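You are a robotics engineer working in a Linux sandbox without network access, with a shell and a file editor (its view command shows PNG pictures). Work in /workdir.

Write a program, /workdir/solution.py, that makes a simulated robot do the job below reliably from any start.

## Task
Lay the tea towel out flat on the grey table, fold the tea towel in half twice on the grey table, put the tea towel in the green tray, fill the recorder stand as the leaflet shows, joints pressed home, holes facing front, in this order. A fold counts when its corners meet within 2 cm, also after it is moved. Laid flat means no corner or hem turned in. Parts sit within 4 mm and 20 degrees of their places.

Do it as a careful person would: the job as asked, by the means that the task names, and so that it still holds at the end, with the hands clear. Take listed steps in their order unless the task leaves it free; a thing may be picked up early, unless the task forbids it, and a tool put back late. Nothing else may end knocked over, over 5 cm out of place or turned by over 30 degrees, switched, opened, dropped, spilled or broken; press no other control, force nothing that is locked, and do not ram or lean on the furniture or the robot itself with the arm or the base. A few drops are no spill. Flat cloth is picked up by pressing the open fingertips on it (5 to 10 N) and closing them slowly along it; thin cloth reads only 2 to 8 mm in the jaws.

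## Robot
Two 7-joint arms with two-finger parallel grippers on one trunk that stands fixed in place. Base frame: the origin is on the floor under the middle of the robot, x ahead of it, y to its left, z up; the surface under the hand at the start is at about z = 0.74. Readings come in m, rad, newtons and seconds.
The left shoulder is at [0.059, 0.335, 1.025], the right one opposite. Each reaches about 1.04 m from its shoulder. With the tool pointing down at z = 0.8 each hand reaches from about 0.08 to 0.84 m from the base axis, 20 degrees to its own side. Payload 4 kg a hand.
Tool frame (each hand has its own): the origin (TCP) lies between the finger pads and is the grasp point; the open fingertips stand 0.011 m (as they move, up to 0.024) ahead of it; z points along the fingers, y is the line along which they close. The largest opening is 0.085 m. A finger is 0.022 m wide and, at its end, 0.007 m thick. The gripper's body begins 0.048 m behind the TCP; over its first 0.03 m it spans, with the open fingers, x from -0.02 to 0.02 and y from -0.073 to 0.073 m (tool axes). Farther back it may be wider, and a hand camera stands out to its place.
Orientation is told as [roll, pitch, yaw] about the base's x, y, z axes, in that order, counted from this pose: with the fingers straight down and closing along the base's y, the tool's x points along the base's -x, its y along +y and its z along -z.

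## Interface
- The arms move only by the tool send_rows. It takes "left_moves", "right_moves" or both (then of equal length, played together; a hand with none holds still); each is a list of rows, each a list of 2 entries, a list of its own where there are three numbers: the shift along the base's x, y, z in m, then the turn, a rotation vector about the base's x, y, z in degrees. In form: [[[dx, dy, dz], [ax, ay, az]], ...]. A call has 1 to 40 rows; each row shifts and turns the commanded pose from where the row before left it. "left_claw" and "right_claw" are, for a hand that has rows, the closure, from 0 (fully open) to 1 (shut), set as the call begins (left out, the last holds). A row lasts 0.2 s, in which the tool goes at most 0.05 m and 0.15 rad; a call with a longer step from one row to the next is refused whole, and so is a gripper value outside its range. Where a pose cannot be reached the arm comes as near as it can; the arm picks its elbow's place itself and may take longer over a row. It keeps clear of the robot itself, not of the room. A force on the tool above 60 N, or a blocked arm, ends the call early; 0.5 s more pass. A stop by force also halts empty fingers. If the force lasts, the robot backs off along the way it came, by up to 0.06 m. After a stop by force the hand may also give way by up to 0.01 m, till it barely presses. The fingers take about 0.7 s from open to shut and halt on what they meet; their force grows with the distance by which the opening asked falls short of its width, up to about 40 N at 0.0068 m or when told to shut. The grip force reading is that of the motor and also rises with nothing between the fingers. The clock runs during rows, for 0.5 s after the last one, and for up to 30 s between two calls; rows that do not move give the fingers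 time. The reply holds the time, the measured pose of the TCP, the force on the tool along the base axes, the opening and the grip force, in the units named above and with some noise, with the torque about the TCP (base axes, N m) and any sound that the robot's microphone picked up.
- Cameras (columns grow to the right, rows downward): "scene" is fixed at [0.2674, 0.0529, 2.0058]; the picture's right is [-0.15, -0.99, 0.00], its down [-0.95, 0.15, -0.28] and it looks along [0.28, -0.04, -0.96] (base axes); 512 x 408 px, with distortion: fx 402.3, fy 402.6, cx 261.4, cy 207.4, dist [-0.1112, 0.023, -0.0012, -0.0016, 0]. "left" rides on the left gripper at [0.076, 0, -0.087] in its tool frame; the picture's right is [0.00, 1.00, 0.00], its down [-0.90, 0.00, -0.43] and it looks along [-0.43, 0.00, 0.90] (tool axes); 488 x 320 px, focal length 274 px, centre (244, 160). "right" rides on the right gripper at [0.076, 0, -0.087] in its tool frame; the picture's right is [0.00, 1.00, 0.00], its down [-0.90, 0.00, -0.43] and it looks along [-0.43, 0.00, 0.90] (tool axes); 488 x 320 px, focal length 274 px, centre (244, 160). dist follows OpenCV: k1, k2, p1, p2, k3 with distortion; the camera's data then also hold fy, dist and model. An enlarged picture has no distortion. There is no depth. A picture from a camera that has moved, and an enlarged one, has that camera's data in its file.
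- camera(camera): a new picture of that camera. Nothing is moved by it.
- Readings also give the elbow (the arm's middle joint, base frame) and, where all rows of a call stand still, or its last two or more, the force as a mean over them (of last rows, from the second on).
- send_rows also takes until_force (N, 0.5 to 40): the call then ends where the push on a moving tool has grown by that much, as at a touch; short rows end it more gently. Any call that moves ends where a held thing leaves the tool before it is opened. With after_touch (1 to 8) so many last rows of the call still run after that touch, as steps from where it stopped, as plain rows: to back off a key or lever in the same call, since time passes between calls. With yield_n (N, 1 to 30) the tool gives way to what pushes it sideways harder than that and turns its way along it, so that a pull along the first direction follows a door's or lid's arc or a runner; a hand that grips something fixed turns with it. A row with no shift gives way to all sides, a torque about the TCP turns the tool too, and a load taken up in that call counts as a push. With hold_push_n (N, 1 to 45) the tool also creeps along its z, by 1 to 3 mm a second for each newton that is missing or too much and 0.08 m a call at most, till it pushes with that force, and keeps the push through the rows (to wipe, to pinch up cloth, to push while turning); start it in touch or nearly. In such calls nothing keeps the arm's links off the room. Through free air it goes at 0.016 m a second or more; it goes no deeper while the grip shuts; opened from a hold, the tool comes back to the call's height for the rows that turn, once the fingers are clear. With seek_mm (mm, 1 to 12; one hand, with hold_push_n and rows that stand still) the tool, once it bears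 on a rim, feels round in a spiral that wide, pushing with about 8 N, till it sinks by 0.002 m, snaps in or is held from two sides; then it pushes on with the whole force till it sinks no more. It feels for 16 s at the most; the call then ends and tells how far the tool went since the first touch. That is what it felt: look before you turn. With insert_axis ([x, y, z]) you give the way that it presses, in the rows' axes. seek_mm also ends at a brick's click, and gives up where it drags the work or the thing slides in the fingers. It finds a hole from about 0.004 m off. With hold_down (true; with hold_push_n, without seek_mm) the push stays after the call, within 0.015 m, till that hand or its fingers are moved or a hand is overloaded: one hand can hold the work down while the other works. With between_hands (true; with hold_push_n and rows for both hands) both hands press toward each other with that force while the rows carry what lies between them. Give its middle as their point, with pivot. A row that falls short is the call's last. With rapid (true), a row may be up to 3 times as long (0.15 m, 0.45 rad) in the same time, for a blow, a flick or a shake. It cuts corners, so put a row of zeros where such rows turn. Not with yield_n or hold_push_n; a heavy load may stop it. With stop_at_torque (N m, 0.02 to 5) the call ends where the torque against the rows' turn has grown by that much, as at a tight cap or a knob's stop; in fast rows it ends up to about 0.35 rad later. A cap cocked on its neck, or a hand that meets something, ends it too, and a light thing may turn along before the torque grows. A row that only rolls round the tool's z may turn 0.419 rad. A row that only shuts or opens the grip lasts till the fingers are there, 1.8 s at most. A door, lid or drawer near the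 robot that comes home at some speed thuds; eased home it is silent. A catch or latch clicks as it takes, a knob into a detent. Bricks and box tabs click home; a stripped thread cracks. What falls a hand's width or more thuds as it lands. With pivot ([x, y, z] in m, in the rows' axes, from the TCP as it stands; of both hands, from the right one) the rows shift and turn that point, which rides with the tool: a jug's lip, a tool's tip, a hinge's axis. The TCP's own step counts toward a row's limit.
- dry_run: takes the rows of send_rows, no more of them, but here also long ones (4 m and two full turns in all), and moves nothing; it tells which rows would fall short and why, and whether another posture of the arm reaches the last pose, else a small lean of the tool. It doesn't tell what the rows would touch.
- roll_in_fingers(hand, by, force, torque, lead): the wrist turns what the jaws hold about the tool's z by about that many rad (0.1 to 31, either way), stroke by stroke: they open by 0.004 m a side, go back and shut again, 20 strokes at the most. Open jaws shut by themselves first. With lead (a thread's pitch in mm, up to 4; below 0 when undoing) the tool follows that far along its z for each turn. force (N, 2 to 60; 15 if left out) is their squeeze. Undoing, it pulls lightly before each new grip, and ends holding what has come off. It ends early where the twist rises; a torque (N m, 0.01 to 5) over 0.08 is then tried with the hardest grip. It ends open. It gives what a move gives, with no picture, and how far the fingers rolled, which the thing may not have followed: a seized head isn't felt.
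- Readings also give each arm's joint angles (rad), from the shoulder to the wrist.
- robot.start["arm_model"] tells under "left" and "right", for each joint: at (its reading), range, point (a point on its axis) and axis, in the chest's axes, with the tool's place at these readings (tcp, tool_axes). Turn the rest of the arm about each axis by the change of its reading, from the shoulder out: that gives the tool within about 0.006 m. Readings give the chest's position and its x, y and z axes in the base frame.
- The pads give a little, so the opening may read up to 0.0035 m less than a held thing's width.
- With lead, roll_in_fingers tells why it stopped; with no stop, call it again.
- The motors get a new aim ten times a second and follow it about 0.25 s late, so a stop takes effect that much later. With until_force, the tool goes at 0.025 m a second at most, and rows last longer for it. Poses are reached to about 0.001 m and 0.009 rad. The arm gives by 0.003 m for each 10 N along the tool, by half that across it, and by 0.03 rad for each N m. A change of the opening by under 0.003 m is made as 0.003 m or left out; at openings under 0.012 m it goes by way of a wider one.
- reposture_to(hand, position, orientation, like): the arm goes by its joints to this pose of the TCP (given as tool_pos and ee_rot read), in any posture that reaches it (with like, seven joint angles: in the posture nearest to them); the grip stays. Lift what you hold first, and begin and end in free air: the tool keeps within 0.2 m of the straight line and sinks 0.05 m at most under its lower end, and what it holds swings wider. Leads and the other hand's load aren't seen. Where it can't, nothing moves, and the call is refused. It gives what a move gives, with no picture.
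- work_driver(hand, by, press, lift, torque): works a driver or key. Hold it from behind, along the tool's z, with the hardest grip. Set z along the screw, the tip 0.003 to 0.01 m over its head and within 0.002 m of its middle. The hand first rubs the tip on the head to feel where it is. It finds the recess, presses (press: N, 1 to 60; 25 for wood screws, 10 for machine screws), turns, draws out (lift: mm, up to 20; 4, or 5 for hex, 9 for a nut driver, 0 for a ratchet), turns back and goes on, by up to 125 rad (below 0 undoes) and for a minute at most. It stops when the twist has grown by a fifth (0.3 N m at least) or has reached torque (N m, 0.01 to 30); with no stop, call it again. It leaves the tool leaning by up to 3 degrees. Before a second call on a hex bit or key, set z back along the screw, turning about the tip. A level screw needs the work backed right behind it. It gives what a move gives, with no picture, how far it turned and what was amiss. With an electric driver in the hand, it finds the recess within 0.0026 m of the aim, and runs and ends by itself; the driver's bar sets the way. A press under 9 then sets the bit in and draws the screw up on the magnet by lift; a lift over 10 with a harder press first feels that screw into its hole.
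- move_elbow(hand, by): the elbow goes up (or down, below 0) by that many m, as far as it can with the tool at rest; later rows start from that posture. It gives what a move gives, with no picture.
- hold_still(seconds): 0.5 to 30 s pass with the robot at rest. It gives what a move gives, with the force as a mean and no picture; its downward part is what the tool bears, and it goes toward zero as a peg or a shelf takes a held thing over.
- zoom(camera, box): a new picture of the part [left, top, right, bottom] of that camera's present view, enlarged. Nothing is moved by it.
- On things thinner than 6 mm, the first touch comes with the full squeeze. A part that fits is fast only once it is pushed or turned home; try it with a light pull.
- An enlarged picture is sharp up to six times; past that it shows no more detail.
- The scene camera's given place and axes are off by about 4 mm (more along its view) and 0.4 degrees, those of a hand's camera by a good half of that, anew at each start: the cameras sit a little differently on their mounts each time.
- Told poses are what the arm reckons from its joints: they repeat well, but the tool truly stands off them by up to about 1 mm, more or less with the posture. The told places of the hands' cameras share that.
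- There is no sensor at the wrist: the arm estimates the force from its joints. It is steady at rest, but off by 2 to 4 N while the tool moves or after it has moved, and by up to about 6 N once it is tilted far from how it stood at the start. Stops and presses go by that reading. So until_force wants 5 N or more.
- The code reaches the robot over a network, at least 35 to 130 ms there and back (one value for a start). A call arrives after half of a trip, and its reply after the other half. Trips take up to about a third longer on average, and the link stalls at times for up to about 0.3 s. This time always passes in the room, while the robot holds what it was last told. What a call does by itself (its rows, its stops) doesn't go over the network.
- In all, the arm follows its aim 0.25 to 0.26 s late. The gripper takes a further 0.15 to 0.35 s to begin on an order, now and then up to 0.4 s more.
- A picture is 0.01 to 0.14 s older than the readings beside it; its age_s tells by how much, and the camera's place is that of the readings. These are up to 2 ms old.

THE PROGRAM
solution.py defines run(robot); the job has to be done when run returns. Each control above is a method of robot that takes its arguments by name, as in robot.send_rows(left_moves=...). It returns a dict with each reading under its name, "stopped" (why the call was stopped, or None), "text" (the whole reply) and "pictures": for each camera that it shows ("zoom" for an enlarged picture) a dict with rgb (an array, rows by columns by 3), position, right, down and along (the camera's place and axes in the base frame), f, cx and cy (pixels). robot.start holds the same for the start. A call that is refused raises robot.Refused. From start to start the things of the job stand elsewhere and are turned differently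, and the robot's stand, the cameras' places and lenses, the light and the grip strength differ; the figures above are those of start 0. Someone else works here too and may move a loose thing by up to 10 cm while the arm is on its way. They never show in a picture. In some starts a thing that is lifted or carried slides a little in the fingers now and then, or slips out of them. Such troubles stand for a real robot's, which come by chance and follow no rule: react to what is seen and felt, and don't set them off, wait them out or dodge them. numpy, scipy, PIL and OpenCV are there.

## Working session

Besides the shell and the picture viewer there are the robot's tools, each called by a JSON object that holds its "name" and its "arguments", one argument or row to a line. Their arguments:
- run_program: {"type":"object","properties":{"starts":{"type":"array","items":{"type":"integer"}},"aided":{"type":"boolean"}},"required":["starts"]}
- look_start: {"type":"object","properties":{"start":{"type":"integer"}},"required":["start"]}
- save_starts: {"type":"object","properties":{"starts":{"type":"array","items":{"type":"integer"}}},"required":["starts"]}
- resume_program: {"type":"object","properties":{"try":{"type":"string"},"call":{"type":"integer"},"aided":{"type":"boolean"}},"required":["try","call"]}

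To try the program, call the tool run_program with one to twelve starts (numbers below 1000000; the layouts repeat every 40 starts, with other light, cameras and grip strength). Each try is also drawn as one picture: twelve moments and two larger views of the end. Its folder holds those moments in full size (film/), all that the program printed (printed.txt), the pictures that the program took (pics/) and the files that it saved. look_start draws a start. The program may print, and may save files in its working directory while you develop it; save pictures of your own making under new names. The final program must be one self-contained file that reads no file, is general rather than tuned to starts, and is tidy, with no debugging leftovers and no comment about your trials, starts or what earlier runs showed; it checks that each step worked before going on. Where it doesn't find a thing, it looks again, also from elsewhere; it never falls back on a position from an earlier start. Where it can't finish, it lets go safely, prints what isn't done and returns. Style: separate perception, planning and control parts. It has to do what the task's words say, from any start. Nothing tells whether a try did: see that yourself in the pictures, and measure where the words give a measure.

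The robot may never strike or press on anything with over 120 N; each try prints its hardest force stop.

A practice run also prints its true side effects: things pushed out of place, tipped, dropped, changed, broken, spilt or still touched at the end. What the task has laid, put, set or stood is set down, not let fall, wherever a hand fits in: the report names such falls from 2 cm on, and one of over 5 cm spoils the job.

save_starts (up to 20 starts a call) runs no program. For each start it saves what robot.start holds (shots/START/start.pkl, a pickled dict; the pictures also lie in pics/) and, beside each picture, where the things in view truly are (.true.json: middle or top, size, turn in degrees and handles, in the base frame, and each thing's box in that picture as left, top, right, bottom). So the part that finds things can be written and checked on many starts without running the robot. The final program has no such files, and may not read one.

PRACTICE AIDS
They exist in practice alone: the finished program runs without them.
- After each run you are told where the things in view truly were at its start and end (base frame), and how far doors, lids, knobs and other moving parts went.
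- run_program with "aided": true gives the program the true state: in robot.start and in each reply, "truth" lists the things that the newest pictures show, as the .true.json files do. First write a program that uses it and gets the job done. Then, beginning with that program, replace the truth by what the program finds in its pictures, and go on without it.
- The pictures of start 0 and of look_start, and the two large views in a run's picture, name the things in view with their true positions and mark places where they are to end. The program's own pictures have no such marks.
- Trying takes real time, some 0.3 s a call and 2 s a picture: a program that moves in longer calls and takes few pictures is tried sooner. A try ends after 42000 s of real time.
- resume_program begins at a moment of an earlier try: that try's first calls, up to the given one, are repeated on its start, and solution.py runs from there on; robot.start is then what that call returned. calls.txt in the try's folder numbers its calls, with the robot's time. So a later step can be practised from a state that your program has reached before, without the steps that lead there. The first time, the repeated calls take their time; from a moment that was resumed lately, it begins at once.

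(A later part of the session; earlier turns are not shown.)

```bash
cd /workdir && wc -l src/*.py
```

```text
    90 src/00_head.py
   132 src/10_picture.py
   176 src/20_scene.py
   215 src/30_towel.py
   261 src/40_parts.py
   265 src/50_reach.py
    52 src/55_scene.py
   427 src/60_cloth.py
   173 src/65_grasps.py
   130 src/70_arms.py
    62 src/75_survey.py
   516 src/80_towel.py
   347 src/90_recorder.py
    25 src/99_run.py
  2871 total
```

```bash
cd /workdir && cat src/80_towel.py | head -520
```

```text
STANDBY = Pose([0.42, -0.37, 1.1], 180)
STROKE, LIGHT_PRESS, PRESS, FIRM_PRESS, HARD_PRESS = 4, 6, 8, 11, 16
LEAST_GAP = {1: 0.0007, 2: 0.002, 4: 0.0037}
EVENLY = dict.fromkeys(HANDS, np.zeros(2))


class TowelJob(Worker):
    """Lays the towel out, folds it twice and puts it in the tray."""

    def __init__(self, arms, scene):
        super().__init__(arms, scene)
        self.lane = towel_lane(scene)
        self.lane_y = scene.table.local(self.lane.origin)[1]
        self.ledge, self.pinch_press = None, PRESS
        self.place = self.lane.world([0.27, -0.08])

    def run(self):
        """Returns what is left undone."""
        home, undone = self.scene.tray, []
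        try:
            self.fold_into_tray()
        except Trouble as trouble:
            undone.append(f'the towel does not lie folded in the tray ({trouble})')
        try:
            self.let_go()
            self.slide_tray(home)
        except Trouble as trouble:
            undone.append(f'the tray is not back in its place ({trouble})')
        return undone

    def fold_into_tray(self, tries=4):
        """Goes through all steps, and begins anew where one of them fails."""
        for attempt in range(1, tries + 1):
            try:
                self.let_go()
                self.slide_tray(tray_berth(self.scene.table))
                if attempt > 1 and self.see().openness < 0.4:
                    self.shake_out()
                self.fold_once(self.square_up(self.spread()))
                self.stow(self.fold_again())
                if attempt == 1 and getattr(self, 'again', 0): log('TROUBLE again'); continue  # DBG
                return
            except Trouble as trouble:
                log('TROUBLE', trouble)  # DBG
                if self.arms.calls > getattr(self, 'cap', 350): raise  # DBG
                if attempt == tries:
                    raise

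    def withdraw_right(self):
        left, right = (self.arms.pose(hand) for hand in HANDS)
        if left.p[1] - right.p[1] < ELBOW_ROOM:
            self.travel('left', beside(left, right))
        if not self.arms.arrived({'right': STANDBY}):
            self.travel('right', STANDBY)

    def see(self, size=0.6, distance=0.52):
        """Looks at the towel from above, and again where it is if the picture does not show all of it."""
        self.withdraw_right()
        elsewhere, in_part = [self.scene.table.world([-0.05, y]) for y in (0.05, 0.3, -0.15)], False
        for _ in range(6):
            target = at_height(self.place - 0.1 * size * self.lane.axes[0], CLOTH_Z)
            above = self.look('left', target, 180, 0, distance, size)
            towel = above and Towel([above], Frame(self.place, self.lane.angle))
            if towel and towel.area > 0.01:
                self.place = towel.centre
                if in_part or above.shows(above.pixels(at_height(self.place + 1.04 * (towel.outline - self.place), CLOTH_Z))).all():
                    self.tell(towel)  # DBG
                    return towel
                in_part = True
            elif elsewhere:
                self.place = elsewhere.pop(0)
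            size, distance = 0.6, 0.54
        raise Trouble('the towel was not found')

    def tell(self, towel):  # DBG
        s, T = towel.sheet(), self.arms.truth.get('tea towel'); log('SEE area', towel.area, 'sides', s.sides, 'fault', s.fault, 'skew', towel.skew())  # DBG
        if T: C = np.array(T['own_corners']); log('TRUE open', T['lies_open'], 'top', T['top_z'], '03 12 01 23 02 13', [int(1000 * length(C[i] - C[j])) for i, j in ((0, 3), (1, 2), (0, 1), (2, 3), (0, 2), (1, 3))])  # DBG
  # DBG
    def see_hems(self, towel):
        """The short hems of the towel just seen; a second look from aside gives the heights of its tips."""
        pose, target, turn = self.arms.pose('left'), at_height(towel.centre, CLOTH_Z), turned([1, 0, 0], -16)
        aside = Pose.of(target + turn @ (pose.p - target), turn @ pose.axes)
        if towel.aside is None and in_reach('left', aside):
            self.arms.go({'left': aside})
            towel.aside = self.arms.close_up('left', target, 0.5)
        for h in short_hems(towel, self.lane).values() if not hasattr(towel, 'told') else (): towel.told = 1; log('HEM', h.facing, h.whole or h.surer, round(h.merit, 1), 'x', round(self.lane.local(h.frame.origin)[0], 2), round(wrap(h.frame.angle - self.lane.angle)), [(round(c.inward), round(c.sharp, 1)) for c in map(h.corners.get, HANDS)], 'off', [int(1000 * np.linalg.norm(np.array(self.arms.truth['tea towel']['own_corners'])[:, :2] - c.tip, axis=1).min()) for c in map(h.corners.get, HANDS) if self.arms.truth])  # DBG
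        return short_hems(towel, self.lane)

    def slide_tray(self, goal):
        """Slides the tray by its rim, first across the table and then along it, or back the same way."""
        table = self.scene.table
        for _ in range(4):
            tray = self.see_tray()
            if length(tray.origin - goal.origin) < 0.015 and abs(tray.angle - goal.angle) < 6:
                return
            inner, outer = sorted((table.local(frame.origin) for frame in (tray, goal)), key=lambda place: place[1])
            poses = tray_slide([tray, Frame(table.world([inner[0], outer[1]]), table.angle), goal])
            self.travel('left', poses[0].backed(0.05), but='tray', opening=0.03)
            if not self.arms.move({'left': poses[0]}, until_force=10):
                self.arms.stay(['left'], opening=0)
                if self.arms.gap('left') > 0.0008:
                    self.arms.move(*({'left': pose} for pose in poses[1:]), step=0.02)
                    self.scene.tray = goal
                self.arms.stay(['left'], opening=0.02)
            self.lift_off(['left'])
        raise Trouble('the tray did not slide')

    def see_tray(self):
        self.withdraw_right()
        for place, distance in ((self.scene.tray.origin, 0.48), (self.scene.table.world([-0.08, 0.38]), 0.58)):
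            picture = self.look('left', at_height(place, TABLE_Z), 180, 0, distance)
            tray = picture and find_tray([picture], self.scene.table)
            log('tray', tray, self.arms.truth.get('green tray', {}).get('centre'))  # DBG
            if tray:
                self.scene.tray = tray
                return tray
        raise Trouble('the tray was not found')

    def lift_off(self, hands, by=0.06):
        self.arms.move({hand: self.arms.pose(hand).backed(by) for hand in hands}, step=0.02)

    def press(self, poses, opening, force):
        """Presses the fingertips on the cloth; returns that force as the arms read it, for their readings are off."""
        self.descend(poses, opening)
        readings = {hand: force + float(np.clip(self.arms.force(hand)[2], 0, 4)) for hand in poses}
        self.arms.stay(poses, 3, hold_push_n=min(readings.values()))
        return readings

    def descend(self, poses, opening):
        """Brings the fingertips down to the cloth."""
        poses = {hand: pose.backed(finger_reach(opening) - finger_reach(0)) for hand, pose in poses.items()}
        above = {hand: pose.backed(0.08) for hand, pose in poses.items()}
        left, right = above.get('left', REST['left']), above.get('right', STANDBY)
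        self.travel('left', beside(left, right), opening=opening)
        if 'right' in poses:
            self.travel('right', right, hand_balls(opening), opening=opening)
        self.arms.move(above, poses, step=0.025)
        if not self.arms.arrived(poses, 0.03):
            raise Trouble('a hand did not get down to the towel')

    def work_jaws(self, toward, start, end, force):
        """Closes or opens pressing jaws slowly. The finger on the side that `toward` points to, if any, stays in its place."""
        openings = np.linspace(start, end, int(abs(end - start) / 0.012) + 2)
        for before, opening in zip(openings, openings[1:]):
            rows = {hand: [[[*(way * (before - opening) / 4), 0], [0, 0, 0]]] * 2 for hand, way in toward.items()}
            self.arms.send(rows, opening=opening, hold_push_n=force)

    def drag(self, legs, opening=DRAG_OPENING, force=LIGHT_PRESS):
        """Presses the fingertips on the cloth, slides them through the legs and lifts them off; a hand that stays presses harder."""
        if legs is None:
            raise Trouble('the towel cannot be slid from where it lies')
        readings = self.press(legs[0], opening, force)
        for hand in legs[0].keys() - legs[1].keys():
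            self.arms.stay([hand], 3, hold_push_n=FIRM_PRESS)
        sunk = {hand: self.arms.pose(hand).p - pose.p for hand, pose in legs[0].items()}
        self.arms.move(*({hand: leg[hand].shifted(sunk[hand]) for hand in leg} for leg in legs[1:]), step=0.01, rest=1,
                       hold_push_n=float(np.mean([readings[hand] for hand in legs[1]])))
        self.lift_off(legs[0])
        self.place = np.mean([pose.p[:2] for pose in legs[-1].values()], 0)

    def carry(self, legs, step):
        """Takes hanging cloth through the legs; if it slips from one hand, the other still lays it down."""
        try:
            self.arms.go(*legs, step=step)
        except Trouble as trouble:
            log('TROUBLE carrying', trouble)  # DBG
            apart = [sum(length(self.arms.pose(hand).p - pose.p) for hand, pose in leg.items()) for leg in legs]
            self.arms.go(*legs[int(np.argmin(apart)):], step=step)

    def let_go(self):
        """Lowers whatever hangs from the hands onto the lane, opens them and lifts them off."""
        poses = {hand: self.arms.pose(hand) for hand in HANDS if self.arms.gap(hand) < 0.015}
        if any(self.arms.gap(hand) > 0.0008 and pose.p[2] > TOUCH_Z + 0.06 for hand, pose in poses.items()):
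            shift = at_height(self.lane.world([0.25, 0]), TOUCH_Z + 0.03) - np.mean([pose.p for pose in poses.values()], 0)
            self.arms.move({hand: pose.shifted(shift) for hand, pose in poses.items()}, step=0.025)
        self.arms.stay(HANDS, opening=0.04)
        low = [hand for hand in HANDS if self.arms.pose(hand).p[2] < TOUCH_Z + 0.05]
        if low:
            self.lift_off(low)

    def shake_out(self):
        """Lets the towel hang from a single corner, so that its folds fall open, and lays it down."""
        self.lay_out(any_corner(self.see(), self.lane, self.scene.obstacles('tray')), 1)

    def spread(self):
        """Lays the towel out by its short hems in turn, and tidies it, until it lies flat; returns it as seen then."""
        towel, far_favour = self.see(), 1.2
        for _ in range(12):
            if self.arms.calls > getattr(self, 'cap', 350) + 100: break  # DBG
            try:
                facing = self.take_up(towel, far_favour)
                towel, far_favour = self.iron(self.smooth(facing)), np.clip(far_favour - 1.7 * facing, -2.2, 2.9)
            except Trouble as trouble:
                log('TROUBLE spreading', trouble)  # DBG
                self.let_go()
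                towel, far_favour = self.see(), -far_favour
            if towel.is_flat():
                log('FLAT')  # DBG
                return towel
        raise Trouble('the towel does not lie flat')

    def take_up(self, towel, far_favour):
        """Brings the better short hem into place and lays the towel out by it; returns the way that it faces."""
        straightened = shifted = False
        stuck = set()
        for keep in (2, 2, 2, -3, 3, 3, 3):
            hems = [hem for hem in self.see_hems(towel).values() if hem.facing not in stuck]
            hem = max(hems, key=lambda hem: hem.merit + far_favour * (hem.facing > 0), default=None)
            if hem is None:
                break
            ready = hem.lies_ready(towel, self.lane) or (straightened and (was_whole or not hem.whole))
            grips = ready and hem.grips(towel, self.scene.obstacles())
            if not (grips and laying(grips, hem.facing, self.lane)):
                straightened = self.bring(towel, hem, shifted)
            elif self.lay_out(grips, hem.facing):
                log('HEM ->', hem.facing, 'laid')  # DBG
                return hem.facing
            else:
                log('HEM ->', hem.facing, 'miss')  # DBG
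                straightened = False
            before, towel = towel, self.see()
            far_favour, shifted, was_whole = keep * hem.facing, not straightened, hem.whole
            if towel.lies_like(before) and (ready or shifted):
                stuck.add(hem.facing)
                straightened = False
        self.shake_out()
        log('HEM ->', 1, 'shaken')  # DBG
        return 1

    def bring(self, towel, hem, shifted):
        """Draws the hem straight within reach, or first shifts all the towel; returns whether it did the former."""
        lane, facing, obstacles = self.lane, hem.facing, self.scene.obstacles()
        x, askew = hem.place_on(lane)
        opened, farthest = hem.ends_open(towel, lane), hem_line(lane)
        if opened and facing > 0 and not hem.lies_ready(towel, lane):
            start = towel.centre - 0.07 * lane.axes[0]
            self.drag(dragging(start, start + (farthest + 0.04 - x) * lane.axes[0], 0, obstacles))
            self.place = lane.world([0.18, 0])
            log('HEM ->', facing, 'towed')  # DBG
            return False
        limits = (0.28, farthest + 0.06 * opened) if facing > 0 else (HEM_MARGIN, 0.1)
        goal = Frame(lane.world([np.clip(x + 0.03 * facing, *limits), 0]), lane.angle)
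        legs, turn = hem.straightening(goal, obstacles), np.clip(askew, -20, 35) - askew
        if legs and -50 < askew < 100 and (opened or shifted or hem.has_room(goal)):
            self.drag(legs, 0)
            self.place = goal.world([-0.17 * facing, 0])
            log('HEM ->', facing, 'straightened' if hem.whole else 'pulled')  # DBG
            return True
        self.drag(dragging(towel.centre, hem.making_room(goal, towel.centre, turn), turn, obstacles))
        log('HEM ->', facing, 'shifted')  # DBG
        return False

    def smooth(self, facing):
        """Draws the hem that was held to its place, then strokes out the near hem and draws the other; returns the towel as seen then."""
        towel = self.see()
        for way, hand in ((facing, None), (-1, 'left'), (-1, 'right'), (-facing, None)):
            hem = not towel.is_flat() and self.see_hems(towel).get(way)
            if hem and (self.stroke(hem, hand) if hand else self.draw_home(towel, hem)):
                log('HEM ->', way, hand or 'drawn')  # DBG
                self.place = self.lane.world([HEM_MARGIN + HALF_SIZE[0], 0])
                towel = self.see()
        return towel

    def stroke(self, hem, hand):
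        legs = hem.is_pleated() and hem.stroking(hand, self.scene.obstacles())
        if legs:
            self.drag(legs, 0, STROKE)
        return bool(legs)

    def draw_home(self, towel, hem):
        goal, obstacles = hem.home(self.lane), self.scene.obstacles()
        legs, opening = hem.whole and hem.straightening(goal, obstacles), 0
        if not legs and hem.facing > 0 and self.lane.local(towel.outline)[:, 0].min() < 0.01:
            legs, opening = dragging(*(frame.world([-0.05, 0]) for frame in (hem.frame, goal)), 0, obstacles), DRAG_OPENING
        if legs:
            self.drag(legs, opening)
        return bool(legs)

    def iron(self, towel):
        """Pushes over the tips that stand up from the open towel and presses them flat; returns it as seen then."""
        for least, corner in itertools.product((0.0055, 0.0075), range(4)):
            legs = towel.is_open() and towel.bluntness()[corner] > least and ironing(towel.sheet(), corner, self.scene.obstacles())
            if legs:
                self.iron_tip(legs)
                log('HEM ->', 1 if corner in (0, 3) else -1, 'iro' + 'LLRR'[corner])  # DBG
                towel = self.see()
        return towel

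    def iron_tip(self, legs):
        self.descend(legs[0], 0)
        self.arms.move(legs[1], step=0.008)
        self.arms.stay(legs[1], 7, hold_push_n=FIRM_PRESS)
        self.lift_off(legs[1])

    def lay_out(self, grips, facing):
        """Pinches the towel's edge, lifts it, lays it along the lane and lets the edge out; returns whether the pinches held."""
        hands, legs = list(grips), laying(grips, facing, self.lane)
        inward = {hand: heading(grip.inward) for hand, grip in grips.items()}
        self.press({hand: grip.pose for hand, grip in grips.items()}, PINCH_OPENING, self.pinch_press)
        self.work_jaws(inward, PINCH_OPENING, 0, self.pinch_press)
        self.lift_off(hands, 0.05)
        held = all(map(self.holds, hands))
        if held:
            self.carry(legs[:3], 0.025)
            self.arms.stay(hands, 3)
            self.spy()  # DBG
            self.carry(legs[3:], 0.025)
            inward = {hand: heading(self.lane.angle + grip.laid_inward) for hand, grip in grips.items()}
        else:
            self.arms.move({hand: self.arms.pose(hand).at_z(TOUCH_Z + 0.004) for hand in hands}, step=0.02)
        self.arms.stay(hands, 3, hold_push_n=LIGHT_PRESS)
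        self.work_jaws(inward, 0, PINCH_OPENING, LIGHT_PRESS)
        self.lift_off(hands)
        self.place, self.pinch_press = self.lane.world([0.2, 0]), PRESS if held else FIRM_PRESS
        return held

    def square_up(self, towel):
        """Pulls the weave square, for the corners of a skewed towel cannot meet."""
        for _ in range(3):
            legs = abs(towel.skew()) > 0.006 and squaring(towel, self.scene.obstacles())
            if legs:
                self.drag(legs, 0, FIRM_PRESS)
                towel = self.see()
        return towel.sheet()

    def fold_once(self, sheet):
        """Lifts the towel's middle line so that the halves hang together, and lays it down; the right hand keeps its grip."""
        legs = self.take_crease(sheet)
        self.lift_off(HANDS, 0.02)
        self.carry(legs[1:7], 0.02)
        self.arms.stay(HANDS, 3)
        self.carry(legs[7:], 0.015)
        self.arms.stay(['left'], opening=0.04)
        self.lift_off(['left'])

    def take_crease(self, sheet):
        """Pinches a ridge at both ends of the middle line, again if one is amiss; returns the legs of the fold."""
        for _ in range(3):
            legs = folding(sheet, self.lane, self.scene.obstacles())
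            self.press(legs[0], CREASE_OPENING, HARD_PRESS)
            self.work_jaws(EVENLY, CREASE_OPENING, 0.012, HARD_PRESS)
            self.lift_off(HANDS, 0.008)
            self.arms.stay(HANDS, 2, opening=0)
            for hand in HANDS: self.peek(hand)  # DBG
            if all(0.001 < self.arms.gap(hand) < 0.0045 for hand in HANDS):
                return legs
            self.arms.stay(HANDS, 5, opening=0.01, hold_push_n=FIRM_PRESS)
            self.work_jaws(EVENLY, 0.01, CREASE_OPENING + 0.006, FIRM_PRESS)
            self.lift_off(HANDS)
            sheet = self.see().sheet()
        raise Trouble('the middle of the towel could not be pinched')

    def peek(self, hand, size=.12): self.arms.close_up(hand, self.arms.pose(hand).backed(-.015).p, size)  # DBG
  # DBG
    def lower_crease(self):
        """Brings the right hand down to the table with the crease; returns where the halved towel lies, reckoned from it."""
        right = self.arms.pose('right')
        tip = right.backed(-FINGERTIP).p
        self.arms.move({'right': right.shifted(at_height(0.006 * self.lane.axes[0], TABLE_Z + TOUCHING + 0.003 - tip[2]))}, step=0.01)
        return Frame(Frame(tip[:2], self.lane.angle).world([0.024, -CREASE_INSET['right']] + HALF_SIZE * [-0.5, 0.5]), self.lane.angle)

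    def slide_half(self, start, goal):
        """Slides the halved towel with the left hand pressing on it and the right one gripping its crease."""
        legs = turning(start, goal, self.arms.pose('right'), self.scene.obstacles())
        self.arms.move({'left': legs[0]['left'].backed(0.06)}, opening=DRAG_OPENING)
        self.arms.move({'left': legs[0]['left'].backed(finger_reach(DRAG_OPENING) - finger_reach(0))}, step=0.025)
        self.arms.stay(['left'], 3, hold_push_n=PRESS)
        sunk = self.arms.pose('left').p - legs[0]['left'].p
        self.arms.move(*({**leg, 'left': leg['left'].shifted(sunk)} for leg in legs[1:]), step=0.01, rest=1)
        self.lift_off(['left'])
        if not self.holds('right'):
            raise Trouble('the crease has slipped out of the fingers')

    def slide_quarter(self, start, goal):
        self.drag(dragging(start.origin, goal.origin, goal.angle - start.angle, self.scene.obstacles()))

    def holds(self, hand, layers=1):
        return self.arms.gap(hand) > LEAST_GAP[layers]

    def tips(self, frame):
        return {hand: frame.local(self.arms.pose(hand).backed(-finger_reach(0)).p) for hand in HANDS}

    def take_corners(self, slide, place, stack):
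        """Takes the corners at the ledge with the left hand, and slides the towel first if need be; returns it as seen then."""
        deeper = 0
        for _ in range(8):
            picture = self.look('left', at_height(place.origin, CLOTH_Z), 270, 15, 0.42, stack.size.max() + 0.07)
            towel = picture and Towel([picture], Frame(place.origin, self.lane.angle))
            if not (towel and towel.area > 0.01 and towel.sheet().measures(stack.size, 0.045, 0.022)):
                break
            sheet = towel.sheet().unbent(1.015 * stack.size[1])
            miss = [-stack.overhang - deeper, 0] - self.ledge.local(sheet.corners[1])
            log('NOTE ledge', (1000 * self.ledge.local(sheet.corners)).round().astype(int).tolist(), 'CALLS', self.arms.calls); self.tell(towel)  # DBG
            if (np.abs(miss) > [0.004, 0.025]).any():
                place = Frame(sheet.frame.origin + miss @ self.ledge.axes, place.angle)
                slide(Frame(sheet.frame.origin, place.angle), place)
                continue
            self.scoop(sheet, stack.depth + deeper)
            if self.holds('left', stack.layers if deeper < 0.007 else 1):
                return sheet
            self.slip_out({'left': self.arms.pose('left')})
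            deeper += 0.004
        raise Trouble('the corners of the towel could not be taken')

    def left_side(self, sheet):
        """The frame along the towel's left side where that crosses the table's edge."""
        far, near = self.ledge.local(sheet.corners[:2])
        return Frame(self.ledge.world([0, np.interp(0, *zip(near, far))]), self.ledge.angle + bearing(far - near))

    def scoop(self, sheet, depth):
        edge = Frame(self.left_side(sheet).origin, self.ledge.angle)
        lifting, shutting = scooping(edge, depth)
        self.arms.go({'left': side_pose('left', edge, (0.1, 0.04, 0.2))}, {'left': lifting[0]}, opening=SCOOP_OPENING)
        self.arms.move(*({'left': pose} for pose in lifting[1:3]), step=0.008); self.peek('left'); lifting = lifting[2:]  # DBG
        self.arms.move(*({'left': pose} for pose in lifting[1:]), step=0.008)
        self.peek('left')  # DBG
        for opening, pose in shutting.items():
            self.arms.move({'left': pose}, step=0.003, opening=opening)
        self.peek('left')  # DBG

    def slip_out(self, poses):
        """Opens hands that lean in from their sides and draws their lower fingers out from under the cloth."""
        parted = {hand: pose.shifted(0.006 * np.sign(pose.axes[2, 1]) * pose.axes[:, 1]) for hand, pose in poses.items()}
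        self.arms.move(parted, opening=0.016, rest=2)
        self.arms.move({hand: pose.shifted(at_height(0.025 * SIDE[hand] * self.ledge.axes[1], 0.008))
                        for hand, pose in parted.items()}, step=0.006)
        self.lift_off(poses, 0.08)
        self.arms.move({hand: Pose(self.arms.pose(hand).p, 180 + 90 * SIDE[hand]) for hand in poses})

    def fold_again(self):
        """Turns one end of the halved towel over onto the other, holding it at both sides; returns the towel as seen then."""
        self.ledge = ledge(self.scene.table, max(self.lane_y + 0.08, 0.22))
        place = Frame(at_ledge(self.ledge, HALF), self.ledge.angle - 90)
        self.slide_half(self.lower_crease(), place)
        sheet = self.take_corners(self.slide_half, place, HALF)
        edge = self.left_side(sheet)
        tips, (far_left, _, _, far_right) = self.tips(edge), edge.local(sheet.corners)
        ends = {'left': far_left[0] - 0.014, 'right': far_right[0] - 0.002 - CREASE_INSET['right']}
        self.arms.move(*flipping(edge, tips, ends)[:-1], step=0.015, rest=1)
        legs = flipping(edge, tips, {**ends, 'left': far_left[0] + self.aim(Frame(edge.world(far_left), edge.angle))})
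        self.arms.move(*legs[-2:], step=0.012)
        for hand in HANDS: self.peek(hand, .2)  # DBG
        self.slip_out(legs[-1])
        self.place = edge.world([0.2, -0.1])
        return self.see_folded()

    def aim(self, corner):
        """Where the left fingertips have to end, along the frame of the lying corner, for the held one to meet it."""
        left = self.arms.pose('left')
        lying = far_left_corner(self.arms.close_up('left', at_height(corner.origin, CLOTH_Z), 0.12), corner)
        held = held_corner(self.arms.close_up('right', left.backed(-FINGERTIP).p, 0.14), left)
        log('NOTE aim', lying, held, 'true', (1000 * corner.local(np.array(self.arms.truth['tea towel']['own_corners']))).round().tolist() if self.arms.truth else '')  # DBG
        return float(np.clip(lying, -0.014, 0.008)) - held - 0.001

    def see_folded(self):
        """The twice folded towel's outline, which is too large if the corners do not meet."""
        sheet = self.see(0.34, 0.48).sheet()
        if not sheet.measures(QUARTER_SIZE, 0.032, 0.018):
            raise Trouble('the corners do not meet')
        return sheet

    def stow(self, sheet):
        """Slides the hems out over the table's edge and the tray in behind, lifts the towel by its hems and lays it in."""
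        edge = self.ledge = ledge(self.scene.table, self.lane_y + 0.035)
        place = Frame(at_ledge(edge, QUARTER), edge.angle + 90)
        self.slide_quarter(sheet.frame, place)
        self.slide_tray(Frame(place.origin + 0.26 * edge.axes[0], edge.angle))
        sheet = self.take_corners(self.slide_quarter, place, QUARTER)
        self.nip(nipping(edge, sheet.corners[2]))
        legs = stowing(edge, self.tips(edge), edge.local(self.scene.tray.origin) - edge.local(sheet.frame.origin))
        self.carry(legs[:5], 0.015)
        self.arms.stay(HANDS, 2)
        self.spy()  # DBG
        self.carry(legs[5:], 0.015)
        together = self.holds('left', QUARTER.layers)
        self.arms.move({hand: pose.shifted(-0.008 * SIDE[hand] * pose.axes[:, 1]) for hand, pose in legs[-1].items()},
                       opening=0.025, rest=2)
        self.lift_off(HANDS, 0.08)
        self.place = self.scene.tray.origin
        if not together:
            raise Trouble('the corners have come apart')
        self.settle()

    def settle(self):
        """Slides the folded towel to the middle of the tray unless it lies within the rim, and presses its corners together."""
        for _ in range(3):
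            tray, sheet = self.see_tray(), self.see(0.34, 0.48).sheet()
            if box_distance(*tray.local(sheet.corners).T, TRAY_SIZE).max() < 0:
                for legs in filter(None, (ironing(sheet, corner, self.scene.obstacles('tray'), 0.011, 0.035) for corner in (0, 1))):
                    self.iron_tip(legs)
                return self.see_folded()
            turn = wrap(tray.angle - sheet.frame.angle, 45)
            self.drag(dragging(sheet.frame.origin, tray.origin, turn, self.scene.obstacles('tray')))
        raise Trouble('the towel hangs over the rim')

    def nip(self, pose):
        """Takes the overhanging end of the second crease with the right hand."""
        self.travel('right', pose.shifted([0, -0.08, 0.06]), hand_balls(NIP_OPENING), opening=NIP_OPENING)
        for deeper in (0, 0.005, 0.01):
            start, opening = pose.shifted(deeper / 2 * self.ledge.axes[0]), NIP_OPENING + deeper
            self.arms.move({'right': start.backed(0.035)}, {'right': start}, step=0.015, opening=opening)
            self.arms.stay(['right'], 3, hold_push_n=PRESS)
            self.work_jaws({'right': self.ledge.axes[0]}, opening, 0, PRESS)
            self.lift_off(['right'], 0.012)
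            self.peek('right')  # DBG
            if self.holds('right'):
                return
        raise Trouble('the crease could not be taken')

    def spy(self):  # DBG
        arms = self.arms; r = arms.robot; c = r.camera(camera='scene')['pictures']['scene']; arms.calls += 1  # DBG
        d = np.mean([arms.pose(h).p for h in HANDS if arms.gap(h) < .014 or h == 'left'], 0); d[2] = (d[2] + .74) / 2; h = d[2] - .62; d = d - c['position']  # DBG
        u, v = np.array([c['cx'], c['cy']]) + c['f'] * np.array([d @ c['right'], d @ c['down']]) / (d @ c['along']); h *= c['f'] / (d @ c['along']); H, W = c['rgb'].shape[:2]  # DBG
        with contextlib.suppress(Exception): arms.keep('scene', r.zoom(camera='scene', box=[int(np.clip(a, 0, m)) for a, m in zip((u - 1.3 * h, v - h, u + 1.3 * h, v + h), (W, H, W, H))]))  # DBG
```

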